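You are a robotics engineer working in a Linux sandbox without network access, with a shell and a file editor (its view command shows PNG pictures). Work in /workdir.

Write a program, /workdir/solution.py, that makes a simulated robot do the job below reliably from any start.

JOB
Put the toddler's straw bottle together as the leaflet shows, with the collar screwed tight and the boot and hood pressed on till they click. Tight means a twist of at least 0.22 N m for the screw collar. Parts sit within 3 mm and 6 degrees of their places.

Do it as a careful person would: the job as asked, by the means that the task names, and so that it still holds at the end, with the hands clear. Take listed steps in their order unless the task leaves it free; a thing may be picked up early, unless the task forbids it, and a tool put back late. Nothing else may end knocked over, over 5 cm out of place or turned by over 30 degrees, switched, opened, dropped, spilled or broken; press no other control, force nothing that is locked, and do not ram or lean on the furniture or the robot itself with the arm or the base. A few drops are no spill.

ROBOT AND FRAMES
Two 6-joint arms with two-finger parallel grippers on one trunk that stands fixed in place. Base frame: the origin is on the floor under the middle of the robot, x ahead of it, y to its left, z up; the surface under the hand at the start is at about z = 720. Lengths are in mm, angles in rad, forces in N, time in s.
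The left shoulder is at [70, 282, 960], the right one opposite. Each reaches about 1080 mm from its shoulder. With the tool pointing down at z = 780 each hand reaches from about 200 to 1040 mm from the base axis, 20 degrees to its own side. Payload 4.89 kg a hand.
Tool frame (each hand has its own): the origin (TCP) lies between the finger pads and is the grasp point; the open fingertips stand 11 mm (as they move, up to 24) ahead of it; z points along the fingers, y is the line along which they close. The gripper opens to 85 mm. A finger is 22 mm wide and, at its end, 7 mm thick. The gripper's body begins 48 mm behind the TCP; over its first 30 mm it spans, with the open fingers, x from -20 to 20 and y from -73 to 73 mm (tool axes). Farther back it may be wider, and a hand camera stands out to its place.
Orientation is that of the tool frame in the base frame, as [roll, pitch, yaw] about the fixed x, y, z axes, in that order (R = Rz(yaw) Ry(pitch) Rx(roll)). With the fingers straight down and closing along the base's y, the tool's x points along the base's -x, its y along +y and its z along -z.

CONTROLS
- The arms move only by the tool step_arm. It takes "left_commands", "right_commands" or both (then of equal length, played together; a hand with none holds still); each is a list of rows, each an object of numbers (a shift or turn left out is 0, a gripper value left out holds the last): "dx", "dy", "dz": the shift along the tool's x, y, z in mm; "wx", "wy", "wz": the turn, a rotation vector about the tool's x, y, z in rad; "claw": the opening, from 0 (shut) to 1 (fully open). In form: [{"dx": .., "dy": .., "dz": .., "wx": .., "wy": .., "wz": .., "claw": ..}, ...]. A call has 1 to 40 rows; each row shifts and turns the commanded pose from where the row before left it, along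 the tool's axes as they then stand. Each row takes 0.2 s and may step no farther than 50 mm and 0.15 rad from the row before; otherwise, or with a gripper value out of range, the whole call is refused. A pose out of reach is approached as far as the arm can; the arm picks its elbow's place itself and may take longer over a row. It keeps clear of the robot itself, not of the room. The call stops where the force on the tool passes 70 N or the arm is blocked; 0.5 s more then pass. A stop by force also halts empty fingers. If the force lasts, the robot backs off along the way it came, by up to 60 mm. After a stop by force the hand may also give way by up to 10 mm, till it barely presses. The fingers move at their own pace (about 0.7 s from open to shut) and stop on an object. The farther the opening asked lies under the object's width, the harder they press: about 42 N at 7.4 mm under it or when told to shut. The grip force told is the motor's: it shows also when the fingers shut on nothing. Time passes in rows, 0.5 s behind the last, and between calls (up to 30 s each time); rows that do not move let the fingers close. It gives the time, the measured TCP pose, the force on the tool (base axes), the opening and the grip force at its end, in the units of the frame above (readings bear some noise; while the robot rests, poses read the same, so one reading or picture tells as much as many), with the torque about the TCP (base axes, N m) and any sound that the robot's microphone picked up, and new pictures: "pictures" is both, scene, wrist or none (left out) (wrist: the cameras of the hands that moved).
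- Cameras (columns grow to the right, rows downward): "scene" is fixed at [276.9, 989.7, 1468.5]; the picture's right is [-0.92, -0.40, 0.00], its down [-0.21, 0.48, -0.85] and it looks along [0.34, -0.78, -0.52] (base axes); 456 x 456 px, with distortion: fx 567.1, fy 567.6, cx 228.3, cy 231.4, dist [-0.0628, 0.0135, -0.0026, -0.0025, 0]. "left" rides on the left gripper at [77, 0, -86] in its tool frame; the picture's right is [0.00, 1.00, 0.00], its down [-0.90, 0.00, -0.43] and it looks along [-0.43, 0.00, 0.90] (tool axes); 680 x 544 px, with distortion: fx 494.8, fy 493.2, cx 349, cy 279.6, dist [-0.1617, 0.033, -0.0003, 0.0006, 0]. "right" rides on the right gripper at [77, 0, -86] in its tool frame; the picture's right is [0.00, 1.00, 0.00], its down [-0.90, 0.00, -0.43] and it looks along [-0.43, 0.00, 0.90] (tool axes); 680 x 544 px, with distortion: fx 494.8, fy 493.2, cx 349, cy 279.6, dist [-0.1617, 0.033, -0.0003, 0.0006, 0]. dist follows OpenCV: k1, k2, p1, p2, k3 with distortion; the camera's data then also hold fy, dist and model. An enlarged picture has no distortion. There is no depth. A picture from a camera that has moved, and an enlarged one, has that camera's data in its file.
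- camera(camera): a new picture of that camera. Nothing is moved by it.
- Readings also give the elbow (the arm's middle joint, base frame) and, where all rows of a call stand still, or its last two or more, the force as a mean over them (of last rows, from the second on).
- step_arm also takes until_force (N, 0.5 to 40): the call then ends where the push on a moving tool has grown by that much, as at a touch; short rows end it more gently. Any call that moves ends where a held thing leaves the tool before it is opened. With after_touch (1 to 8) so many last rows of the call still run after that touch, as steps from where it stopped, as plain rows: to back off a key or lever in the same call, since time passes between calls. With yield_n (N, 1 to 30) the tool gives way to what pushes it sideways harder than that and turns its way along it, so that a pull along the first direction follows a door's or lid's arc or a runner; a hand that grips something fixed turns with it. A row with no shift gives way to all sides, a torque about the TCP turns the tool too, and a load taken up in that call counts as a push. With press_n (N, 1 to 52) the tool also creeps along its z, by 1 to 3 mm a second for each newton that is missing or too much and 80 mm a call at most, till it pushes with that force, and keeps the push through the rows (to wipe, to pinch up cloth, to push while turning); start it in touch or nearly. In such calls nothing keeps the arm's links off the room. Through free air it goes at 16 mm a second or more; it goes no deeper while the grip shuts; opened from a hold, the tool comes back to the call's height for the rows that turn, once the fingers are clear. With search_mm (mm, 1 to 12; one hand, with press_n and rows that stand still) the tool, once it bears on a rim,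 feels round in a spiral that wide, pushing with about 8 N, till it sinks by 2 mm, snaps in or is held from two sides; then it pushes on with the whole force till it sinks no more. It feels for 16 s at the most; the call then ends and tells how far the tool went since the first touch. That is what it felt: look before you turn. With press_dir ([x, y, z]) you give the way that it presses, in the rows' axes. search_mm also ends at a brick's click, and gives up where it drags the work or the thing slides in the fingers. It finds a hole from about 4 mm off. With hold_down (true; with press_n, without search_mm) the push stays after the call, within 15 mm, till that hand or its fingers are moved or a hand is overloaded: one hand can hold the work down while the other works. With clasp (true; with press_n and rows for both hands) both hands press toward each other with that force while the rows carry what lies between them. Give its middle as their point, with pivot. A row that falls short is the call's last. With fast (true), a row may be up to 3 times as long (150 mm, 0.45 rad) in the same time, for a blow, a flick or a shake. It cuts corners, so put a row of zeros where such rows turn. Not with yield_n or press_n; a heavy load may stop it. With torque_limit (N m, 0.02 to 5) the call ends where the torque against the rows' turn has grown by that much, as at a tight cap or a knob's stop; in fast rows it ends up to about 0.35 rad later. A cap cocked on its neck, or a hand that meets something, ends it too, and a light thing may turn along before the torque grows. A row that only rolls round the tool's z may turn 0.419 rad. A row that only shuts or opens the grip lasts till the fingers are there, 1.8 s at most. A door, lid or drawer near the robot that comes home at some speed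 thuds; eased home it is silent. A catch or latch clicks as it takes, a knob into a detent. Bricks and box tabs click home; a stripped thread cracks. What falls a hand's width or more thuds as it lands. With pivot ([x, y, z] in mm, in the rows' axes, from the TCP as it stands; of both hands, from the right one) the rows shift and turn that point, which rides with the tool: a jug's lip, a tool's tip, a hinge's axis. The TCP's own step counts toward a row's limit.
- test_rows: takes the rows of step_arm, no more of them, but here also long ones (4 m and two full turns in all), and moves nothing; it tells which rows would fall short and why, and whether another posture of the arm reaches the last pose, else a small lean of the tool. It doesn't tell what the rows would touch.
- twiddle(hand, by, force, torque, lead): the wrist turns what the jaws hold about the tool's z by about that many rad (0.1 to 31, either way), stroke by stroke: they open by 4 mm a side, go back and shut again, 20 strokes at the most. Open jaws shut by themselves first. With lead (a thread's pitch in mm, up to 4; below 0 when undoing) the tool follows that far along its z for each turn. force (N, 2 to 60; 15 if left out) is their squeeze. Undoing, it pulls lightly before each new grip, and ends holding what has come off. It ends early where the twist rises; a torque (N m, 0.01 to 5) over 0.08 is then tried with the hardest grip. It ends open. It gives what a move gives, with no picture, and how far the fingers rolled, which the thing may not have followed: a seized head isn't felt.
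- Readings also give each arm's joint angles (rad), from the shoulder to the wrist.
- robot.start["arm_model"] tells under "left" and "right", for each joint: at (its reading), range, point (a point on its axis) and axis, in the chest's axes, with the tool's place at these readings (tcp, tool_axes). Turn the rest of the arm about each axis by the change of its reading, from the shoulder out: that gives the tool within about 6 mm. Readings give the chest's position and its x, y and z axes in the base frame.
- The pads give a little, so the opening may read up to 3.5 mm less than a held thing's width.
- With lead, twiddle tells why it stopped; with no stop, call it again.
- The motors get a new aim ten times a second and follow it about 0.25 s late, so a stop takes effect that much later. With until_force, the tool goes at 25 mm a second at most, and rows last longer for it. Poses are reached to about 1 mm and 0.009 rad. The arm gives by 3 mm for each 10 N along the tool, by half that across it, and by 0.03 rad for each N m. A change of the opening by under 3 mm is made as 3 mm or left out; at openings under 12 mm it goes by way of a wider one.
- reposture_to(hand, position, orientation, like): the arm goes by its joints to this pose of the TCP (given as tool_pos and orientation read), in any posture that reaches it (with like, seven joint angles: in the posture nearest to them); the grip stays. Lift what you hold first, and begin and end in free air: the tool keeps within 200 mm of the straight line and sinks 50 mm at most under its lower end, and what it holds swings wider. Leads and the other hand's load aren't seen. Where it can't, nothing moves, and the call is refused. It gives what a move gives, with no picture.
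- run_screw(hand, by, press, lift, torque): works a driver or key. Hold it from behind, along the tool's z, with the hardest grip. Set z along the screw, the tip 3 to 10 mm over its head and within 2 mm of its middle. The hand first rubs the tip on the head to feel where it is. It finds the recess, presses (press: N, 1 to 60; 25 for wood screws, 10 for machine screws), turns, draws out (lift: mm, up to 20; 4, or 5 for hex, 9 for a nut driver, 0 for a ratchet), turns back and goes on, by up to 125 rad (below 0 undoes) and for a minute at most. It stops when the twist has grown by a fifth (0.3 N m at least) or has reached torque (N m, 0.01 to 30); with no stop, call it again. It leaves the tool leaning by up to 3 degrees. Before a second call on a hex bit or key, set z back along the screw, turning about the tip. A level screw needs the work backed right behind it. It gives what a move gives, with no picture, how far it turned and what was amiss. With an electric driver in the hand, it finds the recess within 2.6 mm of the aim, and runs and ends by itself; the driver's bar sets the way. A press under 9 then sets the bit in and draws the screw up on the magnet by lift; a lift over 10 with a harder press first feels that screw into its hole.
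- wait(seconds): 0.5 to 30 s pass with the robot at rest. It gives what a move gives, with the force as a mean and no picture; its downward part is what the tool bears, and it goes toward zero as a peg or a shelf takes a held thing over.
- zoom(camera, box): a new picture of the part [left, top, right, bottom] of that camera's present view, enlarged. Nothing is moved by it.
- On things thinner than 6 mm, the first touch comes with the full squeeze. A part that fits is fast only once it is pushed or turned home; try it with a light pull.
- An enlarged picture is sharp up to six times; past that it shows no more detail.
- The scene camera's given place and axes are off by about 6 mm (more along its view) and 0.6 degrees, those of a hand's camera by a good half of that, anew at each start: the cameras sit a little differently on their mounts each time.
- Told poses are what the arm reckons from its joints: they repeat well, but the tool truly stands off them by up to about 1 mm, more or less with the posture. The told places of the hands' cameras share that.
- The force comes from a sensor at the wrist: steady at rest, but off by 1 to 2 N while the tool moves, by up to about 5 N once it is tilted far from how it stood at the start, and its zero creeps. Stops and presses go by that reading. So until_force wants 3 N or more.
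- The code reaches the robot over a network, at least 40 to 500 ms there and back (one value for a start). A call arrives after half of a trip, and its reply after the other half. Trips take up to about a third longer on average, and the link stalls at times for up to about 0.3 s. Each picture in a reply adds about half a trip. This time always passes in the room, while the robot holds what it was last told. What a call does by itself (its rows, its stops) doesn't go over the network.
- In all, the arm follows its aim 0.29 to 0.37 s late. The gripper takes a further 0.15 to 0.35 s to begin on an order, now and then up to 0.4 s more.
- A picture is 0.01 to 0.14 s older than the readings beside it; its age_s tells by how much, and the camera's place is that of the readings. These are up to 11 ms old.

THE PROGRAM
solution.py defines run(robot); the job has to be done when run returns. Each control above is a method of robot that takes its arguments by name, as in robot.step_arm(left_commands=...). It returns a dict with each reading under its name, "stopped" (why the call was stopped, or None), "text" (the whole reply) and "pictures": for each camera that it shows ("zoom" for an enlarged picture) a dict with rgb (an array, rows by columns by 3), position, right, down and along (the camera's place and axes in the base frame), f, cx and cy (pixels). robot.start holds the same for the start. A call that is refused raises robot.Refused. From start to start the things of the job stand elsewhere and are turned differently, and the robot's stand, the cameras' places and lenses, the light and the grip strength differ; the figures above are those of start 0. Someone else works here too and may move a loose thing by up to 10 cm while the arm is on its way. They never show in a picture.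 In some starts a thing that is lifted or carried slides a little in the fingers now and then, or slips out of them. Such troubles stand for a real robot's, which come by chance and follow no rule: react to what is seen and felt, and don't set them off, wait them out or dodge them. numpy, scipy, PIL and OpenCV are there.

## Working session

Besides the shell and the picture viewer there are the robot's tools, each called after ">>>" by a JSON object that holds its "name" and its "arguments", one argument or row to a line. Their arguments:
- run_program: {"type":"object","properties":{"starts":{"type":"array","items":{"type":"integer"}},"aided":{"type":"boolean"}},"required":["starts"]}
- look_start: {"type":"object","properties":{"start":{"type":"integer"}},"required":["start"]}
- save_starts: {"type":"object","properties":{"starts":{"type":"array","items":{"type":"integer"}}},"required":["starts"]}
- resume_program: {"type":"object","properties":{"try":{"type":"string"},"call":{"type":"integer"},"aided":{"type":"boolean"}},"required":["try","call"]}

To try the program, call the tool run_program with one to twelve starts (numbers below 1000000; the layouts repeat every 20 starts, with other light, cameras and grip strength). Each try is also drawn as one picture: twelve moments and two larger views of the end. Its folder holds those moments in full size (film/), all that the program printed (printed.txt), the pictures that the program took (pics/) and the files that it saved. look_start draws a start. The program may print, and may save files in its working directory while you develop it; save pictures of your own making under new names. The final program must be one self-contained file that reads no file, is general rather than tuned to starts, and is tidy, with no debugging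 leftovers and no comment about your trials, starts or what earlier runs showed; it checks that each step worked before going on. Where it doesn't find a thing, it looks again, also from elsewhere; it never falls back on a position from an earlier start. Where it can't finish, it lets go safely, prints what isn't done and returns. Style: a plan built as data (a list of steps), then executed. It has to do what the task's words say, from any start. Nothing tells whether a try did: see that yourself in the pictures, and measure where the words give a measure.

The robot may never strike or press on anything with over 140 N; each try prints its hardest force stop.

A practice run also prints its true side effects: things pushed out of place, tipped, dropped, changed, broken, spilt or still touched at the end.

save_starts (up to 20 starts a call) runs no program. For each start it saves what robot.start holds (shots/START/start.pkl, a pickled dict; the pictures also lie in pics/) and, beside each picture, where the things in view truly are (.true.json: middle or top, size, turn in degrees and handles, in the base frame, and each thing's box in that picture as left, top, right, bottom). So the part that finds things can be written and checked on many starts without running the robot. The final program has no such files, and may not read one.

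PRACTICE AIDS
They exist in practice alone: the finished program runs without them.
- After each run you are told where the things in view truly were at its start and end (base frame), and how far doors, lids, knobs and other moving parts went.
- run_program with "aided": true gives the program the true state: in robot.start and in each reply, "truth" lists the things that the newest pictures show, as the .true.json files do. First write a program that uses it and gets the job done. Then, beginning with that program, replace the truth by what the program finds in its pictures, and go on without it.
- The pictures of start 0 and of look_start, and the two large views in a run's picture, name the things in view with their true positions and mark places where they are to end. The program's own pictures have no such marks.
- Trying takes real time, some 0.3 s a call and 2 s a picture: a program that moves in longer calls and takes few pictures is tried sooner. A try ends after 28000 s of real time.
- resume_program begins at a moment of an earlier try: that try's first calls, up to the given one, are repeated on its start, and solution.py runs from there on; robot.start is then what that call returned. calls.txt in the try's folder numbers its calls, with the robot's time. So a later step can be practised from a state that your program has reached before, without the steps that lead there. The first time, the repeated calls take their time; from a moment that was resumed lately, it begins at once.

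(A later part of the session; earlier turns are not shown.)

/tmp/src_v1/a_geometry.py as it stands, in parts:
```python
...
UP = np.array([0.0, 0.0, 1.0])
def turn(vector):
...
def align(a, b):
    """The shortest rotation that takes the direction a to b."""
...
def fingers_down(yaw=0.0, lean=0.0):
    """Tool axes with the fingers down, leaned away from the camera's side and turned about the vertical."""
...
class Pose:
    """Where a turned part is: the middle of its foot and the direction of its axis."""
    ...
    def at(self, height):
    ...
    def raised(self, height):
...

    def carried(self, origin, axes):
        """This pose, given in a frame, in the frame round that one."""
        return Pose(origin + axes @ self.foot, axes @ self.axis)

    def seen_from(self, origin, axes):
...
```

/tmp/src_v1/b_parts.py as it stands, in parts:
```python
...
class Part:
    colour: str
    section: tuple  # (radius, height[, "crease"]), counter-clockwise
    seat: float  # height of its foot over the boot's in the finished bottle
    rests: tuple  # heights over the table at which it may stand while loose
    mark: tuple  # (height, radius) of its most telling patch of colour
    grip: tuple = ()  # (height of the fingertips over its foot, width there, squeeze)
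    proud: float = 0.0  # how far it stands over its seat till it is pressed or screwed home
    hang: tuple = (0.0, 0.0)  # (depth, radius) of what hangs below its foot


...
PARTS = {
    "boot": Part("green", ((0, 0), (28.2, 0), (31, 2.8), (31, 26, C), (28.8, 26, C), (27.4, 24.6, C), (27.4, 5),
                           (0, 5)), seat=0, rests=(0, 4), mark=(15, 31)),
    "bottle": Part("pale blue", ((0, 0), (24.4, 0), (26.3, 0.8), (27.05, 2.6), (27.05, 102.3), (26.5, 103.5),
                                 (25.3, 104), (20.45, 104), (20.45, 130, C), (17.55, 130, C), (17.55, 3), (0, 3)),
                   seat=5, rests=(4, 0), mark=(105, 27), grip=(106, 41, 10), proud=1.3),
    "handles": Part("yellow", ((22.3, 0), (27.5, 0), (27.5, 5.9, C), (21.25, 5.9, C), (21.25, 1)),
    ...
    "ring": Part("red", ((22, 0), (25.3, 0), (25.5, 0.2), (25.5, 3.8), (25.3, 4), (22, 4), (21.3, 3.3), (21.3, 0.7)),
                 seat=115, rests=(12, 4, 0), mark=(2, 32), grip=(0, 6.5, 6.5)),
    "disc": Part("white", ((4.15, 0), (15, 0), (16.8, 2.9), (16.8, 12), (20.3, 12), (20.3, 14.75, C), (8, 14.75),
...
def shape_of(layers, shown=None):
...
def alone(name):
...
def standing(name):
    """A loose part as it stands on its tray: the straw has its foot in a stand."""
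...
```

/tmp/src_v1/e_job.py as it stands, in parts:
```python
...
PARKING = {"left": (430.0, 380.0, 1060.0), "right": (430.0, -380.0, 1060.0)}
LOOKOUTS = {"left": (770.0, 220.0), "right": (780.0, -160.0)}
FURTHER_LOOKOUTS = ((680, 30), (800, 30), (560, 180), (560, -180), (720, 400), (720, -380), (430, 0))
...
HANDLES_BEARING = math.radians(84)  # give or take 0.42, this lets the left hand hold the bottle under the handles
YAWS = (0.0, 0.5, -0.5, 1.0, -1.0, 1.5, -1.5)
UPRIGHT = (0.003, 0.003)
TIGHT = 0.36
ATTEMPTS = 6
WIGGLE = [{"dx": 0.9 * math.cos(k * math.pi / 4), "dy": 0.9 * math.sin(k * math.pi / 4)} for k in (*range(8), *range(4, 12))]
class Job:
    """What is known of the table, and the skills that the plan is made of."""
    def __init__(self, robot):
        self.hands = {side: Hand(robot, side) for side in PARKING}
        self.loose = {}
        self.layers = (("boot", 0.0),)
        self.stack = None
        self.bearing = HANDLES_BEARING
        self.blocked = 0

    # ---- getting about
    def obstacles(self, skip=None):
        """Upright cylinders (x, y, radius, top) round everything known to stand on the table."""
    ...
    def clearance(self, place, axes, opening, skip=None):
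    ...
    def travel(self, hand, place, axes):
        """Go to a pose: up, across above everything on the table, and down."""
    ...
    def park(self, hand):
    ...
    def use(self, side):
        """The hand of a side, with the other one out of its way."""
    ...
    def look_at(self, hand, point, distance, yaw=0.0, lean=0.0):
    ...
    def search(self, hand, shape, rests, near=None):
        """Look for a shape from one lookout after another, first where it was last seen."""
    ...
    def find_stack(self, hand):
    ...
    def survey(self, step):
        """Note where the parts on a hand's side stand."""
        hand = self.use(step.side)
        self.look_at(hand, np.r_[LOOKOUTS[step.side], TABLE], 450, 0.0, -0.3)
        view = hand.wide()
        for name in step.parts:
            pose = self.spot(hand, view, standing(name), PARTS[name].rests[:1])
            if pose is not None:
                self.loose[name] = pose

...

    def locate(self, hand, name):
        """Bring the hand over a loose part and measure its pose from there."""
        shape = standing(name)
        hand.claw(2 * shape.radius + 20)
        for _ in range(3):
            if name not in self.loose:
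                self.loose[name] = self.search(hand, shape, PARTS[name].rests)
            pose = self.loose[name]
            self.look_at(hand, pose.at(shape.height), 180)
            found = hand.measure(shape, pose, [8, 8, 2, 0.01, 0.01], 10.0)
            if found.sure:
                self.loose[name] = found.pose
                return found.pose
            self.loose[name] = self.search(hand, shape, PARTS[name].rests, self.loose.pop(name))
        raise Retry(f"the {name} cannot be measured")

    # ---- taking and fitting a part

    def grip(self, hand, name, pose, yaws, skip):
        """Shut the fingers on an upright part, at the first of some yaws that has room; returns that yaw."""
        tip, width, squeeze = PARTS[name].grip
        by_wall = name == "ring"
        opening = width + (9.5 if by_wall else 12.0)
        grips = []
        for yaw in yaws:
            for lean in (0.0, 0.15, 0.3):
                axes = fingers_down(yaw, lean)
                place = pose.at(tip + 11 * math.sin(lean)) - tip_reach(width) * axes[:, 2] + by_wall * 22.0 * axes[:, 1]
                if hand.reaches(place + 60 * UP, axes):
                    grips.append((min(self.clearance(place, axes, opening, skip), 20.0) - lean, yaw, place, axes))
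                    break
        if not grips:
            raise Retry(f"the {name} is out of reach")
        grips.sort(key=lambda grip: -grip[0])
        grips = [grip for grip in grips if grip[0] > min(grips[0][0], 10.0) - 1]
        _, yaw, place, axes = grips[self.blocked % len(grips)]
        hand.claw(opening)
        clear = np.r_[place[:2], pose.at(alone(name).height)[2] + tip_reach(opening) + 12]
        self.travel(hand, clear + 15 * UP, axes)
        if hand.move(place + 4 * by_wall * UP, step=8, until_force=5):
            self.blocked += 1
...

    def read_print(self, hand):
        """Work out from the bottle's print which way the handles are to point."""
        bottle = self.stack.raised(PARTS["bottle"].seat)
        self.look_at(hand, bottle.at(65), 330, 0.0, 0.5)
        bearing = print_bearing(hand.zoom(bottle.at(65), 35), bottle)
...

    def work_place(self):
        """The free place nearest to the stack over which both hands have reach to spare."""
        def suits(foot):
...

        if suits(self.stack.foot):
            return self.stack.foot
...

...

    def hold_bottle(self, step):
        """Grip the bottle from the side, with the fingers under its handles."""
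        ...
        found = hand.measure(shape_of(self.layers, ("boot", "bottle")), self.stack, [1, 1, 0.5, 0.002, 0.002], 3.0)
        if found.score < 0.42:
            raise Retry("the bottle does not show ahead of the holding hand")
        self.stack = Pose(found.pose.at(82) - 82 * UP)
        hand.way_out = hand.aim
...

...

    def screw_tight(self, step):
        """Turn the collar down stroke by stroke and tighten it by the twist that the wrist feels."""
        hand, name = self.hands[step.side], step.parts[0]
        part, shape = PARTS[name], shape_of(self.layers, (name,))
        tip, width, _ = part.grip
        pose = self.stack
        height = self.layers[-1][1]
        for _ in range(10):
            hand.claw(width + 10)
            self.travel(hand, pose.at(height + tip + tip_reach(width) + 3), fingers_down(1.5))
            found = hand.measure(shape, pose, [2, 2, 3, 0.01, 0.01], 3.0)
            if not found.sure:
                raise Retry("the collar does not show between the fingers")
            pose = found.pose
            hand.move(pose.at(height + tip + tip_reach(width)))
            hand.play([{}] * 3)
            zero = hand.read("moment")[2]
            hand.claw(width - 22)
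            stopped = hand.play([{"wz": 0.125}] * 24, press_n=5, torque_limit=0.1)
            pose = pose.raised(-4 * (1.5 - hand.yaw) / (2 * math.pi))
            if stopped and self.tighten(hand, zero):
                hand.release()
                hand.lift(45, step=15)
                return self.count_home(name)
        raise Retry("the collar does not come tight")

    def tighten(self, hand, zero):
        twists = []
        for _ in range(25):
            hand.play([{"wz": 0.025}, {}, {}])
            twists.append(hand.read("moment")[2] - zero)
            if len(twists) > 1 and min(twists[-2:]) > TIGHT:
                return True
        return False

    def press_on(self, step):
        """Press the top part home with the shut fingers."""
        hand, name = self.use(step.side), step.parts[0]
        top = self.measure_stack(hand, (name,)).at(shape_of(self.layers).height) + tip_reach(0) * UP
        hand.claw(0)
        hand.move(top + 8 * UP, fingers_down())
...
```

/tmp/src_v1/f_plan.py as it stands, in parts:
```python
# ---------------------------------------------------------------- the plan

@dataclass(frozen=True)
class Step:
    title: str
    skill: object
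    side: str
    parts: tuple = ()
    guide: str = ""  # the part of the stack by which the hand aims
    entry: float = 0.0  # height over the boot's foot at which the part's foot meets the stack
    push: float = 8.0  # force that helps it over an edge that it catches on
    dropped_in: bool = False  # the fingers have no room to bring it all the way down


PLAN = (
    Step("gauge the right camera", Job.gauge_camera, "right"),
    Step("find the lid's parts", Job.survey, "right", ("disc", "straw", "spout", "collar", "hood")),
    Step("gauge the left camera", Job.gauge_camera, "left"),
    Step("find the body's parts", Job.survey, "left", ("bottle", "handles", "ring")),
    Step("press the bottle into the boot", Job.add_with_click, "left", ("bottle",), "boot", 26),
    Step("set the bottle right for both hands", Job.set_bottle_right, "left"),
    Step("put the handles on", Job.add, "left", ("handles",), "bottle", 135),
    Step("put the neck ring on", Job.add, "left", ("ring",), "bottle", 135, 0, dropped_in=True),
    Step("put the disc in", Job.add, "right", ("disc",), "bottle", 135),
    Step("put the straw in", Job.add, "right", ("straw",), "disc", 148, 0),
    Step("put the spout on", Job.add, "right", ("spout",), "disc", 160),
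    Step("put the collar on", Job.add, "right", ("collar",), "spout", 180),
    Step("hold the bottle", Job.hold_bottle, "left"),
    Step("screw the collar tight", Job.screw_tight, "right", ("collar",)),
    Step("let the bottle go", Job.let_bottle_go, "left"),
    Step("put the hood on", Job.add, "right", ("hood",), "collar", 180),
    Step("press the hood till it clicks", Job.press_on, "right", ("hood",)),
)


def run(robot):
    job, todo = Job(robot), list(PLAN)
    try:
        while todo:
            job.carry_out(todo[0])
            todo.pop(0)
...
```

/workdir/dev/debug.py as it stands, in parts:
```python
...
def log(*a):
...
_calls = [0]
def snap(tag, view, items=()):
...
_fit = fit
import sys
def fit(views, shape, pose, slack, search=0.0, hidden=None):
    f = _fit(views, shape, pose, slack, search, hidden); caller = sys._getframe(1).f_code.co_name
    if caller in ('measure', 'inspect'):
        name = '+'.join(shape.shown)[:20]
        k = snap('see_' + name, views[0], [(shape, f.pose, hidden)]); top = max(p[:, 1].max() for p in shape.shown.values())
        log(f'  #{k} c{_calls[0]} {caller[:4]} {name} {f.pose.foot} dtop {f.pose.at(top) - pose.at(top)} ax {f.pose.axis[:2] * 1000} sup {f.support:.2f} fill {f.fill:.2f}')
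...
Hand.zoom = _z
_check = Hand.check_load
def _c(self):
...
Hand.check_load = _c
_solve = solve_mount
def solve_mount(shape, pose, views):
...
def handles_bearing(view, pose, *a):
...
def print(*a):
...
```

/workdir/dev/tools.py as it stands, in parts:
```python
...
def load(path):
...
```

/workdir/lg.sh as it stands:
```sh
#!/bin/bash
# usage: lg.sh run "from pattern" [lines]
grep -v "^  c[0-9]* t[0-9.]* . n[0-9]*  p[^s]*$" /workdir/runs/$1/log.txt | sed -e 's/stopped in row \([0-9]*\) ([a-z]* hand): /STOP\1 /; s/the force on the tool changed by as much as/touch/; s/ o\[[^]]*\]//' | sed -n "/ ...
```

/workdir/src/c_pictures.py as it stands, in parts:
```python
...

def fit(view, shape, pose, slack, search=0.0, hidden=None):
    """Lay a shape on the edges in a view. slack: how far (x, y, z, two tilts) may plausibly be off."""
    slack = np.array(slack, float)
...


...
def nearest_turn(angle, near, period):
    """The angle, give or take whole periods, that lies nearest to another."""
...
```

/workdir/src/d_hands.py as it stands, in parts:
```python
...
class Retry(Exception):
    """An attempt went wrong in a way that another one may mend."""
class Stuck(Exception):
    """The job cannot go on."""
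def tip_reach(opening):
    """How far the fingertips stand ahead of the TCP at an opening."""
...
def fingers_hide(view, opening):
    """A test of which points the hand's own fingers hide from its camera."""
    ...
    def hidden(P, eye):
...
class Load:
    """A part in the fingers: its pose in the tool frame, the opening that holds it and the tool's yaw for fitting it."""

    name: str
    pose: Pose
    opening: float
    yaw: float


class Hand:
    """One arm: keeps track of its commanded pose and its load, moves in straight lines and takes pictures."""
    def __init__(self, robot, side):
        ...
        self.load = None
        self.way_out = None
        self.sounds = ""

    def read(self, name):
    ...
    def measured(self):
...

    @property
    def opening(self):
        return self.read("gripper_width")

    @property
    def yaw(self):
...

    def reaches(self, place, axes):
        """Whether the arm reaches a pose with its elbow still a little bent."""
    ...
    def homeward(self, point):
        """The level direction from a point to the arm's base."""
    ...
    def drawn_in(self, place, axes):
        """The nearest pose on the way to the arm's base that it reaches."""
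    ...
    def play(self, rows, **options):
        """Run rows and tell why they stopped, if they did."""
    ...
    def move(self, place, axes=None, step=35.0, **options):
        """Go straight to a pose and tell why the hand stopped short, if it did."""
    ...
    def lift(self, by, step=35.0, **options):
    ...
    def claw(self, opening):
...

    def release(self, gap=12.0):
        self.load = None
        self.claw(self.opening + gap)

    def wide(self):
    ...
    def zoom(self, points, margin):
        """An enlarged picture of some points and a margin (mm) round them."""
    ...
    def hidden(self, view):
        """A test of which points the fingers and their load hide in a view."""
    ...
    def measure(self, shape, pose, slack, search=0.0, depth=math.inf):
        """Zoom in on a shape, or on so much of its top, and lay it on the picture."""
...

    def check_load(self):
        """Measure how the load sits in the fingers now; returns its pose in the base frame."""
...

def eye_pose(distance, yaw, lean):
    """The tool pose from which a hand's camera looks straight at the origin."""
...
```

```bash
cd /workdir && python - <<'E'
p='src/d_hands.py'; s=open(p).read()
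a=s.index('    def check_load'); b=s.index('def eye_pose')
s=s[:a]+'''    def measure_load(self, slid=3.0, swung=0.0):
        """Measure how the load sits in the fingers now, given how far it may have slid and swung about the pads."""
        shape, held = alone(self.load.name), self.load.pose
        expected = held.carried(self.aim, self.axes)
        view = self.zoom([expected.foot, expected.at(shape.height)], shape.radius + 6 + slid)
        pads = np.array([0, 0, tip_reach(self.opening) - 6])
        pace = 3.0 / max(np.linalg.norm(held.foot - pads), 20.0)
        count, fits = min(int(swung / pace), 14), []
        for k in range(-count, count + 1):
            swing = turn([0, k * pace, 0])
            guess = Pose(pads + swing @ (held.foot - pads), swing @ held.axis).carried(view.tool, view.tool_axes)
            found = fit(view, shape, guess, [3, 3, 3, 0.06, 0.06], slid, fingers_hide(view, self.opening))
            fits.append((found.support + 0.3 * found.footing + 0.06 * (k == 0), found))
        found = max(fits, key=lambda entry: entry[0])[1]
        if found.holds:
            self.load.pose = found.pose.seen_from(view.tool, view.tool_axes)
        return found


'''+s[b:]
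s=s.replace('''    """A part in the fingers: its pose in the tool frame, the opening that holds it and the tool's yaw for fitting it."""

    name: str
    pose: Pose
    opening: float
    yaw: float
''','''    """A part in the fingers."""

    name: str
    pose: Pose  # in the tool frame
    origin: Pose  # where it was taken from
    opening: float
    yaw: float  # the tool's yaw for fitting it
''')
s=s.replace('''        self.way_out = None
        self.sounds = ""
''','''        self.way_out = None
        self.sounds = ""
''')
open(p,'w').write(s)

p='src/b_parts.py'; s=open(p).read()
s=s.replace('''    proud: float = 0.0  # how far it stands over its seat till it is pressed or screwed home
''','''    proud: float = 0.0  # how far it stands over its seat till it is pressed or screwed home
    press: float = 0.0  # the opening at which both fingertips bear on its top
''')
s=s.replace("grip=(106, 41, 10), proud=1.3)","grip=(106, 41, 10), proud=1.3, press=31)").replace("grip=(0, 6.5, 6.5))","grip=(0, 6.5, 6.5), press=45)")
open(p,'w').write(s)

p='src/e_job.py'; s=open(p).read()
s=s.replace("        self.blocked = 0\n","        self.attempt = 0\n")
a=s.index('    def locate('); b=s.index('    def read_print')
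s=s[:a]+'''    def locate(self, hand, name):
        """Bring the hand over a loose part and measure its pose from there."""
        shape = standing(name)
        hand.claw(2 * shape.radius + 20)
        for _ in range(3):
            if name not in self.loose:
                self.loose[name] = self.search(hand, shape, PARTS[name].rests)
            pose = self.loose[name]
            self.look_at(hand, pose.at(shape.height), 180)
            found = hand.measure(shape, pose, [8, 8, 2, 0.02, 0.02], 10.0)
            if found.sure:
                self.loose[name] = found.pose if found.pose.tilt > 0.04 else found.pose.righted(shape.height)
                return self.loose[name]
            self.loose[name] = self.search(hand, shape, PARTS[name].rests, self.loose.pop(name))
        raise Retry(f"the {name} cannot be measured")

    def measure_stack(self, hand, shown):
        """Look at the stack from above and measure the pose of some of its parts."""
        shape = shape_of(self.layers, shown)
        hand.claw(72)
        for _ in range(2):
            self.travel(hand, self.stack.at(shape.height + 70), fingers_down())
            found = hand.measure(shape, self.stack, [4, 4, 3, 0.02, 0.02], 6.0, depth=45)
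            if found.holds:
                return found.pose
            self.find_stack(hand)
        raise Retry("the stack cannot be measured")

    # ---- taking a part and fitting it

    def grip(self, hand, name, pose, yaws, skip):
        """Shut the fingers on a standing part, at the first of some yaws that has room."""
        tip, width, squeeze = PARTS[name].grip
        by_wall = name == "ring"
        opening = width + (9.5 if by_wall else 12.0)
        grips = []
        for yaw in yaws:
            for lean in (0.0, 0.15, 0.3):
                axes = pose.frame @ fingers_down(yaw, lean)
                place = pose.at(tip + 11 * math.sin(lean)) + axes @ [0, 22.0 * by_wall, -tip_reach(width)]
                if hand.reaches(place + 60 * UP, axes):
                    grips.append((min(self.clearance(place, axes, opening, skip), 20.0) - lean, yaw, place, axes))
                    break
        if not grips:
            raise Retry(f"the {name} is out of reach")
        grips.sort(key=lambda grip: -grip[0])
        grips = [grip for grip in grips if grip[0] > min(grips[0][0], 10.0) - 1]
        _, yaw, place, axes = grips[self.attempt // 2 % len(grips)]
        hand.claw(opening)
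        self.travel(hand, place + (alone(name).height - tip + 27) * pose.axis, axes)
        if hand.move(place + 4 * by_wall * pose.axis, step=8, until_force=5):
            raise Retry(f"the fingers met something on their way to the {name}")
        if by_wall:
            hand.move(place - 2.5 * pose.axis, step=1, until_force=3)
        hand.claw(width - squeeze)
        if abs(hand.opening - width) > 3.2:
            raise Retry(f"the fingers did not shut on the {name}")
        hand.load = Load(name, pose.seen_from(*hand.measured()), pose, hand.opening, yaw)

    def take(self, hand, name):
        """Find a loose part, grip it and lift it off its tray."""
        pose = self.locate(hand, name)
        if name == "handles":
            bearing = nearest_turn(handles_bearing(hand.zoom(pose.foot, 50), pose), self.bearing, math.pi)
            self.grip(hand, name, pose, (bearing, bearing - math.pi), name)
            hand.load.yaw += self.bearing - bearing
        else:
            self.grip(hand, name, pose, RING_YAWS if name == "ring" else YAWS, name)
        hand.lift(6, step=2)
        hand.lift(max(45.0, PARTS[name].hang[0] + 10), step=15)

    def put_back(self, hand):
        """Set the load down where it was taken from."""
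        place, axes = hand.carrying(hand.load.origin)
        self.travel(hand, place + 60 * UP, axes)
        hand.move(place - 4 * UP, step=3, until_force=3.5)
        hand.let_go()

    def sight(self, hand, step):
        """Carry the load next to the stack's top and measure where each of the two is."""
        name, guide = hand.load.name, shape_of(self.layers, (step.guide,))
        for _ in range(3):
            place, axes = hand.carrying(self.stack.raised(step.entry + max(50.0, PARTS[name].hang[0] + 15)))
            self.travel(hand, *hand.drawn_in(place - 25 * axes[:, 0], axes))
            if not hand.measure_load(10.0, 0.5).holds:
                raise Retry(f"the {name} does not show in the fingers")
            found = hand.measure(guide, self.stack, [5, 5, 1, *UPRIGHT], 6.0, depth=35)
            if found.holds:
                self.stack = found.pose.righted(step.entry)
                return
            self.find_stack(hand)
        raise Retry("the top of the stack cannot be measured")

    def line_up(self, hand, step):
        """Bring the load's foot just over its way into the stack; returns its height there, or None if it failed."""
        place, axes = hand.carrying(self.stack.raised(step.entry + 10))
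        hand.move(np.r_[place[:2], hand.aim[2]], axes)
        for _ in range(3):
            if hand.move(*hand.carrying(self.stack.raised(step.entry + 10)), step=10, until_force=4):
                return None
            held = hand.measure_load()
            found = hand.measure(shape_of(self.layers, (step.guide,)), self.stack, [1, 1, 0.1, 0.001, 0.001], depth=35)
            if not (held.holds and found.holds):
                return None
            error = found.pose.at(step.entry + 2) - held.pose.foot
            if held.pose.tilt < 0.03 and np.linalg.norm(error[:2]) < 3:
                height = hand.measured()[0][2] - (held.pose.foot[2] - self.stack.foot[2])
                hand.move(hand.aim + error, step=4, until_force=4)
                return height
        return None

    def insert(self, hand, step):
        """Lower the load into its place on the stack till it bears there."""
        part = PARTS[step.part]
        rest = step.entry if step.dropped_in else part.seat + part.proud
        depth = step.entry - rest
        for _ in range(4):
            self.sight(hand, step)
            floor = self.line_up(hand, step)
            if floor is not None:
                touched = hand.lift(-depth - 7, step=2 if depth < 50 else 4, until_force=3.5)
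                for rows in ([{"dz": 0.0}] * 12, WIGGLE) if step.push else ():
                    if touched and PLAY < hand.measured()[0][2] - floor - rest < depth + 1:
                        hand.play(rows, press_n=step.push)
                if touched and -4 < hand.measured()[0][2] - floor - rest < PLAY:
                    return
            hand.lift(6, step=3)
        raise Retry(f"the {step.part} does not go into its place")

    def inspect(self, hand, name):
        """Look at a part that was let go on the stack: how far it stands over its place, or None if it is not on."""
        height, seat = alone(name).height, PARTS[name].seat + PARTS[name].proud
        self.travel(hand, self.stack.at(max(shape_of(self.layers).height, seat + height) + 70), hand.upright_axes)
        hand.claw(72)
        view = hand.zoom([self.stack.at(max(seat, seat + height - 35)), self.stack.at(seat + height + 15)],
                         alone(name).radius + 9)
        fits = [(fit(view, shape_of(self.layers + ((name, z),), (name,)), self.stack, [2, 2, 3, 0.04, 0.04], 3.0,
                     hand.hidden(view)), z) for z in seat + np.array([0, 6, 12, 18])]
        found, z = max(fits, key=lambda entry: entry[0].support + 0.6 * entry[0].fill)
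        if not (found.sure or found.holds and found.fill > 0.75):
            return None
        self.loose[name] = found.pose.raised(z)
        error = self.loose[name].at(height) - self.stack.at(seat + height)
        return error[2] if np.linalg.norm(error[:2]) < 3 and found.pose.tilt < 0.08 else math.inf

    def sits_right(self, hand, step):
        """Whether a part is in its place; one that is dropped in and hangs on its way is eased down first."""
        over = self.inspect(hand, step.part)
        if step.dropped_in and over is not None and over > PLAY:
            part = PARTS[step.part]
            hand.claw(part.press)
            tips = self.stack.at(part.seat + alone(step.part).height + tip_reach(part.press))
            hand.move(tips + 30 * UP, step=15, until_force=8)
            hand.move(tips - UP, step=2, until_force=8)
            over = self.inspect(hand, step.part)
        return over is not None and abs(over) < PLAY

    def add(self, step):
        """Take a part, bring it into its place, let it go there and count it to the stack."""
        hand, name = self.use(step.side), step.part
        lost_there = self.attempt > 0 and np.linalg.norm((hand.aim - self.stack.foot)[:2]) < 60
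        if not (lost_there and self.sits_right(hand, step)):
            self.take(hand, name)
            self.insert(hand, step)
            hand.let_go(7.5 if step.dropped_in else 12.0)
            if not self.sits_right(hand, step):
                raise Retry(f"the {name} does not sit right")
        del self.loose[name]
        self.layers += ((name, PARTS[name].seat + PARTS[name].proud),)

    def count_home(self, name):
        self.layers = self.layers[:-1] + ((name, PARTS[name].seat),)

    def press_on(self, step):
        """Press the top part down with the fingertips, harder and harder till it clicks."""
        hand, opening = self.use(step.side), PARTS[step.part].press
        top = self.measure_stack(hand, (step.part,)).at(shape_of(self.layers).height) + tip_reach(opening) * UP
        hand.claw(opening)
        hand.move(top + 8 * UP, fingers_down())
        hand.sounds = ""
        if not hand.move(top - 6 * UP, step=2, until_force=4):
            raise Retry(f"the fingers missed the {step.part}")
        for force in (15, 25, 35, 42, 48, 52):
            hand.play([{"dz": 0.0}] * 8, press_n=force)
            if "snap" in hand.sounds:
                hand.lift(30, step=6)
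                return self.count_home(step.part)
        raise Retry(f"the {step.part} did not click")

    # ---- holding the bottle and screwing its collar down

'''+s[b:]
a=s.index('    def work_place'); b=s.index('    def hold_bottle')
s=s[:a]+'''    def way_into_reach(self):
        """The shortest shift of the stack to a free place over which both hands have reach to spare."""
        def suits(shift, spare):
            point = self.stack.at(315) + shift
            return all(hand.reaches(point - spare * hand.homeward(point), fingers_down()) for hand in self.hands.values())

        if suits(np.zeros(3), 12):
            return np.zeros(3)
        others = self.obstacles(skip="stack")
        shifts = np.mgrid[-250:100:5, -200:200:5, 0:1].reshape(3, -1).T
        room = (np.linalg.norm((self.stack.foot + shifts)[:, None, :2] - others[:, :2], axis=-1) - others[:, 2]).min(1)
        cost = np.linalg.norm(shifts, axis=1) + 10 * (90 - room).clip(0)
        return next((shift for shift in shifts[np.argsort(cost)] if suits(shift, 22)), np.zeros(3))

    def set_bottle_right(self, step):
        """Move and turn the bottle, if the hands could not work on it as it stands."""
        hand = self.use(step.side)
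        for _ in range(3):
            self.stack = self.measure_stack(hand, ("bottle",)).righted(120)
            self.read_print(hand)
            shift, swing = self.way_into_reach(), HANDLES_BEARING - self.bearing
            if not shift.any() and abs(swing) < 0.42:
                return
            self.grip(hand, "bottle", self.stack.raised(PARTS["bottle"].seat), YAWS, "stack")
            hand.load.origin = None
            hand.lift(18, step=6)
            start = hand.aim
            hand.move(start + shift, turn(swing * UP) @ hand.axes, step=12, until_force=5)
            self.stack = Pose(self.stack.foot + hand.aim - start)
            hand.lift(-30, step=2, until_force=3.5)
            hand.let_go()
        raise Retry("the bottle does not stand as the hands need it")

'''+s[b:]
a=s.index('    def screw_tight'); b=len(s)
s=s[:a]+'''    def screw_tight(self, step):
        """Turn the collar down stroke by stroke and tighten it by the twist that the wrist feels."""
        hand, part = self.hands[step.side], PARTS[step.part]
        tip, width, _ = part.grip
        shape, pose, height = shape_of(self.layers, (step.part,)), self.stack, self.layers[-1][1]
        for _ in range(10):
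            hand.claw(width + 10)
            self.travel(hand, pose.at(height + tip + tip_reach(width) + 3), fingers_down(STROKE / 2))
            found = hand.measure(shape, pose, [2, 2, 3, 0.01, 0.01], 3.0)
            if not found.holds:
                raise Retry("the collar does not show between the fingers")
            hand.move(found.pose.at(height + tip + tip_reach(width)))
            hand.play([{}] * 3)
            zero = hand.read("moment")[2]
            hand.claw(width - 22)
            stopped = hand.play([{"wz": STROKE / 24}] * 24, press_n=5, torque_limit=0.1)
            pose = found.pose.raised(-PITCH * (STROKE / 2 - hand.yaw) / (2 * math.pi))
            if stopped and pose.at(height)[2] - self.stack.at(part.seat)[2] > 3.0:
                print("The collar binds before it is down; turning it back.")
                hand.play([{"wz": -0.125, "dz": -PITCH * 0.125 / (2 * math.pi)}] * 16)
            elif stopped and self.tighten(hand, zero):
                hand.let_go()
                return self.count_home(step.part)
        raise Retry("the collar does not come tight")

    def tighten(self, hand, zero):
        """Turn on in small steps till the twist stays above what counts as tight."""
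        twists = []
        for _ in range(25):
            hand.play([{"wz": 0.025}, {}, {}])
            twists.append(hand.read("moment")[2] - zero)
            if len(twists) > 1 and min(twists[-2:]) > TIGHT:
                return True
        return False

    # ---- ending a step, and the job

    def check_bottle(self, step):
        """See that the finished bottle stands upright and as tall as it should."""
        pose = self.measure_stack(self.use(step.side), (step.part,))
        if pose.tilt > 0.08 or abs(pose.foot[2] - self.stack.foot[2]) > 3:
            raise Retry("the finished bottle does not look right")

    def withdraw(self, hand):
        """Take a hand out of the work: what it carries set down, back from the bottle's side, and up."""
        if hand.load and hand.load.origin:
            self.put_back(hand)
        elif hand.load:
            hand.lift(-30, step=2, until_force=3.5)
        if hand.read("gripper_force") > 3:
            hand.release(9.0)
        if hand.way_out is not None:
            hand.move(hand.way_out, step=15)
            hand.way_out = None
        hand.move(*hand.drawn_in(np.r_[hand.aim[:2], min(hand.aim[2] + 60, 1060)], hand.axes), step=15)

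    def carry_out(self, step):
        """Do a step of the plan, again if an attempt goes wrong."""
        for attempt in range(ATTEMPTS):
            self.attempt = attempt
            try:
                if attempt:
                    self.withdraw(self.hands[step.side])
                return step.skill(self, step)
            except Retry as trouble:
                print(f"Trouble with the step '{step.title}': {trouble}.")
        raise Stuck("too many attempts failed")

    def clear_away(self):
        """Let go of everything and take both hands clear of the work."""
        for hand in sorted(self.hands.values(), key=lambda hand: hand.way_out is not None):
            for _ in range(3):
                try:
                    self.withdraw(hand)
                    self.park(hand)
                    break
                except Retry as trouble:
                    print(f"Trouble in clearing away: {trouble}.")
'''
s=s.replace("UPRIGHT = (0.003, 0.003)\nTIGHT = 0.36\n","RING_YAWS = (-1.57, 1.57, -1.0, 1.0, 0.0)\nUPRIGHT = (0.003, 0.003)\nPLAY = 2.2  # how far off its height a part may seem and still count as in its place\nPITCH, STROKE, TIGHT = 4.0, 3.0, 0.36\n")
s=s.replace("if found.score < 0.42:","if found.support < 0.45:").replace("self.stack = Pose(found.pose.at(82) - 82 * UP)","self.stack = found.pose.righted(82)")
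s=s.replace("for name in step.parts:","for name in LOOSE_PARTS[step.side]:")
s=s.replace('LOOKOUTS = {"left"','LOOSE_PARTS = {"left": ("bottle", "handles", "ring"), "right": ("disc", "straw", "spout", "collar", "hood")}\nLOOKOUTS = {"left"',1)
open(p,'w').write(s)

p='src/d_hands.py'; s=open(p).read()
s=s.replace('''    def release(self, gap=12.0):
        self.load = None
        self.claw(self.opening + gap)
''','''    def release(self, gap):
        self.load = None
        self.claw(self.opening + gap)

    def let_go(self, gap=12.0):
        self.release(gap)
        self.lift(45, step=15)

    def carrying(self, pose):
        """The tool pose that has the load at a pose."""
        axes = fingers_down(self.load.yaw)
        axes = align(axes @ self.load.pose.axis, pose.axis) @ axes
        return pose.foot - axes @ self.load.pose.foot, axes
''')
s=s.replace('''    def reaches(self''','''    @property
    def upright_axes(self):
        return fingers_down(self.yaw)

    def reaches(self''')
open(p,'w').write(s)

p='src/a_geometry.py'; s=open(p).read()
s=s.replace('''    def carried(self''','''    def righted(self, height):
        """The upright pose that agrees with this one at a height."""
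        return Pose(self.at(height) - height * UP)

    def carried(self''')
open(p,'w').write(s)

open('src/f_plan.py','w').write('''
# ---------------------------------------------------------------- the plan

@dataclass(frozen=True)
class Step:
    title: str
    skill: object
    side: str
    part: str = ""
    guide: str = ""  # the part of the stack by which the hand aims
    entry: float = 0.0  # height over the boot's foot at which the part's foot meets the stack
    push: float = 0.0  # force that helps it over an edge that it catches on
    dropped_in: bool = False  # the fingers have no room to bring it all the way down


PLAN = (
    Step("gauge the right camera", Job.gauge_camera, "right"),
    Step("find the lid's parts", Job.survey, "right"),
    Step("gauge the left camera", Job.gauge_camera, "left"),
    Step("find the body's parts", Job.survey, "left"),
    Step("stand the bottle in the boot", Job.add, "left", "bottle", guide="boot", entry=26, push=8),
    Step("press the boot on till it clicks", Job.press_on, "left", "bottle"),
    Step("set the bottle right for both hands", Job.set_bottle_right, "left"),
    Step("put the handles on", Job.add, "left", "handles", guide="bottle", entry=135, push=8),
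    Step("put the neck ring on", Job.add, "left", "ring", guide="bottle", entry=135, dropped_in=True),
    Step("put the disc in", Job.add, "right", "disc", guide="bottle", entry=135, push=8),
    Step("put the straw in", Job.add, "right", "straw", guide="disc", entry=148),
    Step("put the spout on", Job.add, "right", "spout", guide="disc", entry=160, push=8),
    Step("put the collar on", Job.add, "right", "collar", guide="spout", entry=180, push=8),
    Step("hold the bottle", Job.hold_bottle, "left"),
    Step("screw the collar tight", Job.screw_tight, "right", "collar"),
    Step("let the bottle go", Job.let_bottle_go, "left"),
    Step("put the hood on", Job.add, "right", "hood", guide="collar", entry=180, push=8),
    Step("press the hood on till it clicks", Job.press_on, "right", "hood"),
    Step("check the finished bottle", Job.check_bottle, "right", "hood"),
)


def run(robot):
    job, todo = Job(robot), list(PLAN)
    try:
        while todo:
            job.carry_out(todo[0])
            todo.pop(0)
        print("The bottle is put together.")
    except (Stuck, robot.Refused) as trouble:
        print(f"Stopped: {trouble}. Not done: {'; '.join(step.title for step in todo)}.")
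    job.clear_away()
''')

p='dev/debug.py'; s=open(p).read()
s=s.replace("def fit(views, shape, pose, slack, search=0.0, hidden=None):\n    f = _fit(views,","def fit(view, shape, pose, slack, search=0.0, hidden=None):\n    f = _fit(view,").replace("views[0]","view")
s=s.replace("caller = sys._getframe(1).f_code.co_name\n    if caller in ('measure', 'inspect'):","caller = sys._getframe(1).f_code.co_name\n    if caller == '<listcomp>': caller = sys._getframe(2).f_code.co_name\n    if caller == 'measure' or caller == 'inspect' and (f.score > 0.7 or shape.layers[-1][1] < PARTS[shape.layers[-1][0]].seat + PARTS[shape.layers[-1][0]].proud + 1):")
a=s.index('_check = Hand.check_load'); b=s.index('_solve = solve_mount')
s=s[:a]+'''_check = Hand.measure_load
def _c(self, *a):
    name = self.load.name; f = _check(self, *a); p = f.pose
    k = snap('held_' + name, self._view, [(alone(name), p, fingers_hide(self._view, self.opening))])
    log(f'  #{k} c{_calls[0]} held {name} {p.foot} ax {p.axis[:2] * 1000} in tool {self.load.pose.foot} {self.load.pose.axis[:2] * 1000} foot {f.footing:.2f} sup {f.support:.2f} fill {f.fill:.2f}')
    return f
Hand.measure_load = _c
'''+s[b:]
open(p,'w').write(s)
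E
./build.sh debug; python --version; grep -h "meas collar" runs/024_start1[13]/log.txt | tail -22 | cut -c1-100
```

```text
Python 3.13.15
  #4 c34 meas collar [ 749.93 -146.44  724.34] dtop [0.61 0.39 0.36] ax [-1.93 -1.16] sup 0.97 fill 
  #49 c240 meas collar [ 749.9  -145.96  725.05] dtop [0.06 0.47 0.71] ax [ 0.94 -1.58] sup 0.84 fil
  #55 c267 meas collar [644.13 -22.12 720.61] dtop [ 1.24 -1.19 -2.57] ax [ 3.13 -1.4 ] sup 0.91 fil
  #58 c279 meas collar [645.06 -22.9  721.51] dtop [ 1.4  -0.43  1.11] ax [2.06 0.68] sup 0.95 fill 
  #59 c288 meas collar [645.18 -22.93 719.49] dtop [-0.09  0.05 -0.11] ax [0.77 1.16] sup 0.94 fill 
  #60 c297 meas collar [645.05 -22.93 717.66] dtop [-0.11  0.17  0.08] ax [0.88 2.24] sup 0.94 fill 
  #61 c306 meas collar [645.26 -23.34 715.64] dtop [ 0.17 -0.23 -0.11] ax [0.63 3.33] sup 0.93 fill 
  #62 c315 meas collar [645.22 -23.14 713.71] dtop [-0.16  0.29 -0.02] ax [-0.13  3.84] sup 0.93 fil
  #65 c352 meas collar [645.14 -22.33 721.28] dtop [ 1.4  -0.08  0.88] ax [ 1.61 -0.71] sup 0.86 fil
  #67 c356 meas collar [645.59 -22.5  721.3 ] dtop [ 0.19 -0.04  0.02] ax [ 0.26 -0.02] sup 0.92 fil
  #4 c34 meas collar [ 736.29 -164.19  723.81] dtop [ 0.63  0.44 -0.16] ax [-0.19 -0.52] sup 0.97 fi
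  #49 c238 meas collar [ 736.85 -164.36  724.06] dtop [ 0.64 -0.23  0.24] ax [ 2.08 -2.28] sup 0.86 
  #55 c266 meas collar [704.31 -21.16 721.06] dtop [ 2.08  0.65 -0.22] ax [ 2.22 -2.16] sup 0.91 fil
  #58 c278 meas collar [704.28 -22.13 720.67] dtop [ 2.2   0.36 -0.68] ax [4.09 2.86] sup 0.97 fill 
  #59 c287 meas collar [704.76 -21.84 718.72] dtop [ 0.27  0.16 -0.04] ax [2.7  2.02] sup 0.96 fill 
  #60 c296 meas collar [704.34 -21.94 716.54] dtop [-0.16 -0.14 -0.27] ax [4.34 1.75] sup 0.93 fill 
  #61 c305 meas collar [704.33 -22.   714.79] dtop [-0.02 -0.07  0.15] ax [4.25 1.66] sup 0.94 fill 
  #62 c314 meas collar [704.25 -22.08 713.04] dtop [-0.09 -0.15  0.17] ax [4.16 1.13] sup 0.92 fill 
  #65 c352 meas collar [704.28 -21.36 720.26] dtop [ 1.88  0.57 -1.09] ax [ 2.21 -0.72] sup 0.91 fil
  #67 c356 meas collar [704.77 -21.51 720.28] dtop [ 0.14 -0.03  0.02] ax [ 0.31 -0.05] sup 0.93 fil
```

>>> {"name": "run_program", "arguments": {
  "starts": [12,15,7]
}}

```text
start 12: the program ran to its end; ended at 622 s after 386 calls; force stops 0; side effects: none; picture: runs/026_start12/film.png
truly, at the start (base frame, mm): bottle boot middle [597.0, 79.0, 733.0], turned 151.0 degrees; handle ring middle [766.0, 291.0, 760.0], turned -77.0 degrees; neck ring middle [652.0, 228.0, 734.0], turned 13.0 degrees; straw disc middle [616.0, -75.0, 736.0], turned 3.0 degrees; valve straw middle [781.0, -156.0, 795.0], turned 3.0 degrees; drinking spout middle [621.0, -164.0, 745.0], turned 3.0 degrees; toddler bottle middle [631.0, 321.0, 789.0], turned -77.0 degrees; screw collar middle [696.0, -70.0, 740.0], turned 3.0 degrees; spout hood middle [778.0, -71.0, 745.0], turned 3.0 degrees; straw bottle tray middle [700.0, 286.0, 756.0], turned -77.0 degrees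; lid parts tray middle [698.0, -115.0, 742.0], turned -87.0 degrees; straw bottle leaflet middle [960.0, 92.0, 853.0], turned -90.0 degrees
truly, at the end (base frame, mm): bottle boot middle [599.0, 79.0, 733.0], turned 151.0 degrees; handle ring middle [599.0, 79.0, 803.0], turned -77.0 degrees; neck ring middle [599.0, 78.0, 837.0], turned 14.0 degrees; straw disc middle [599.0, 79.0, 855.0], turned 3.0 degrees; toddler bottle middle [599.0, 79.0, 790.0], turned -77.0 degrees; screw collar middle [599.0, 79.0, 855.0], turned -4.0 degrees; spout hood middle [599.0, 79.0, 886.0], turned 3.0 degrees; straw bottle tray middle [700.0, 286.0, 756.0], turned -77.0 degrees
c383 The bottle is put together.

start 15: the program ran to its end; ended at 589 s after 401 calls; force stops 0; side effects: none; picture: runs/026_start15/film.png
truly, at the start (base frame, mm): bottle boot middle [743.0, 33.0, 733.0], turned 166.0 degrees; handle ring middle [879.0, 262.0, 760.0], turned -85.0 degrees; neck ring middle [758.0, 216.0, 734.0], turned 5.0 degrees; straw disc middle [714.0, -117.0, 736.0], turned -2.0 degrees; valve straw middle [871.0, -213.0, 795.0], turned -2.0 degrees; drinking spout middle [711.0, -207.0, 745.0], turned -2.0 degrees; toddler bottle middle [749.0, 311.0, 789.0], turned -85.0 degrees; screw collar middle [794.0, -120.0, 740.0], turned -2.0 degrees; spout hood middle [876.0, -128.0, 745.0], turned -2.0 degrees; straw bottle tray middle [813.0, 266.0, 756.0], turned -85.0 degrees; lid parts tray middle [792.0, -165.0, 742.0], turned -92.0 degrees
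truly, at the end (base frame, mm): bottle boot middle [745.0, 35.0, 733.0], turned 166.0 degrees; handle ring middle [745.0, 35.0, 803.0], turned -88.0 degrees; neck ring middle [745.0, 34.0, 837.0], turned 6.0 degrees; straw disc middle [745.0, 34.0, 855.0], turned -1.0 degrees; toddler bottle middle [745.0, 35.0, 790.0], turned -84.0 degrees; screw collar middle [745.0, 35.0, 855.0], turned -8.0 degrees; spout hood middle [745.0, 35.0, 886.0], turned 2.0 degrees
c353 Trouble with the step 'put the hood on': the fingers did not shut on the hood.
c398 The bottle is put together.

start 7: the program ran to its end; ended at 607 s after 404 calls; force stops 0; side effects: none; picture: runs/026_start7/film.png
truly, at the start (base frame, mm): bottle boot middle [730.0, 126.0, 733.0], turned -113.0 degrees; handle ring middle [840.0, 312.0, 760.0], turned -79.0 degrees; neck ring middle [724.0, 254.0, 734.0], turned 11.0 degrees; straw disc middle [691.0, -45.0, 736.0], turned -2.0 degrees; valve straw middle [848.0, -140.0, 795.0], turned -2.0 degrees; drinking spout middle [688.0, -135.0, 745.0], turned -2.0 degrees; toddler bottle middle [706.0, 347.0, 789.0], turned -79.0 degrees; screw collar middle [771.0, -48.0, 740.0], turned -2.0 degrees; spout hood middle [853.0, -55.0, 745.0], turned -2.0 degrees; straw bottle tray middle [774.0, 310.0, 756.0], turned -79.0 degrees; lid parts tray middle [770.0, -93.0, 742.0], turned -92.0 degrees
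truly, at the end (base frame, mm): bottle boot middle [707.0, 101.0, 733.0], turned -131.0 degrees; handle ring middle [706.0, 101.0, 803.0], turned -95.0 degrees; neck ring middle [707.0, 101.0, 837.0], turned 16.0 degrees; straw disc middle [707.0, 102.0, 855.0], turned 3.0 degrees; drinking spout middle [707.0, 102.0, 878.0], turned -3.0 degrees; toddler bottle middle [707.0, 101.0, 790.0], turned -97.0 degrees; screw collar middle [707.0, 101.0, 855.0], turned -8.0 degrees; spout hood middle [707.0, 101.0, 886.0], turned -2.0 degrees
c401 The bottle is put together.
```

```bash
cd /workdir && ./lg.sh 026_start15 "== put the hood" 22; grep -h bearing runs/026_start15/log.txt; cp solution.py /tmp/sol_026.py
```

```text
== put the hood on (call 343)
  #71 c349 meas hood [ 871.14 -128.6   723.99] dtop [-4.14 -1.48  0.31] ax [-2.47  3.1 ] sup 1.00 fill 0.90
  c352 t520.8 r n8 {'until_force': 5} p[870.7, -128.5, 757.3] F[0.4, -1.2, -0.9] Mz0.01 w59.1  
!! Trouble with the step 'put the hood on': the fingers did not shut on the hood.
  #72 c357 meas hood [ 875.6  -138.85  724.01] dtop [  4.54 -10.29   0.02] ax [-0.57  2.43] sup 0.10 fill 0.00
  #73 c361 meas hood [ 814.52 -152.79  723.84] dtop [ 0.4   0.47 -0.13] ax [-3.51  1.81] sup 1.00 fill 0.90
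  #74 c364 meas hood [ 814.58 -152.6   723.93] dtop [0.03 0.25 0.09] ax [-4.    3.21] sup 1.00 fill 0.88
  c367 t538.7 r n8 {'until_force': 5} p[814.4, -152.3, 756.9] F[0.3, -1.1, 0.2] Mz0.02 w59.1  
  #75 c373 held hood [769.87  34.47 951.15] ax [-4.85  5.96] in tool [-0.35  0.26 32.63] [7.08 5.98] foot 0.59 sup 0.98 fill 0.95
  #76 c374 meas collar [742.82  35.34 720.29] dtop [-1.42  1.86  0.59] ax [1.89 0.18] sup 0.89 fill 0.99
  c376 t551.6 r n4 {'until_force': 4} p[743.1, 34.7, 943.6] F[-0.1, -0.9, -0.3] Mz0.01 w46.7  
  #77 c377 held hood [743.17  35.4  911.22] ax [ 3.51 -8.85] in tool [-0.34  0.33 32.68] [3.68 2.58] foot 0.90 sup 1.00 fill 0.94
  #78 c378 meas collar [742.97  35.31 720.3 ] dtop [-0.15 -0.05  0.01] ax [0.28 0.13] sup 0.94 fill 0.99
  c379 t553.3 r n3 {'until_force': 4} p[743.2, 34.7, 934.3] F[0.0, -0.7, -0.1] Mz0.03 w46.7  
  c380 t558.1 r n21 {'until_force': 3.5} p[743.5, 34.9, 899.4] F[-0.3, -0.7, 1.2] Mz0.01 w46.7 STOP21 touch 
  #79 c385 insp hood [743.77  34.93 720.61] dtop [ 0.35 -0.05  0.31] ax [-1.38  2.06] sup 1.00 fill 0.92
  #80 c385 insp hood [729.79  30.88 715.8 ] dtop [ 1.21  0.23 -5.1 ] ax [74.7  24.18] sup 0.86 fill 0.88
== press the hood on till it clicks (call 385)
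  #81 c388 meas hood [743.66  34.96 720.59] dtop [ 0.38 -0.04  0.29] ax [-0.67  1.97] sup 1.00 fill 0.93
  c391 t571.1 r n8 {'until_force': 4} p[743.4, 35.7, 933.1] F[0.6, -1.1, 0.7] Mz0.06 w0.0 STOP8 touch  
  c392 t573.5 r n8 {'press_n': 15} p[743.5, 35.8, 932.9] F[-0.4, -0.8, 14.4] Mz0.05 w0.0  
  c393 t576.0 r n8 {'press_n': 25} p[743.6, 36.0, 932.7] F[-1.8, -1.6, 25.2] Mz0.06 w0.0  
  print bearing 6.342633825768294
  handles bearing -84.43958394186068
  handles bearing -88.10296706855394
```

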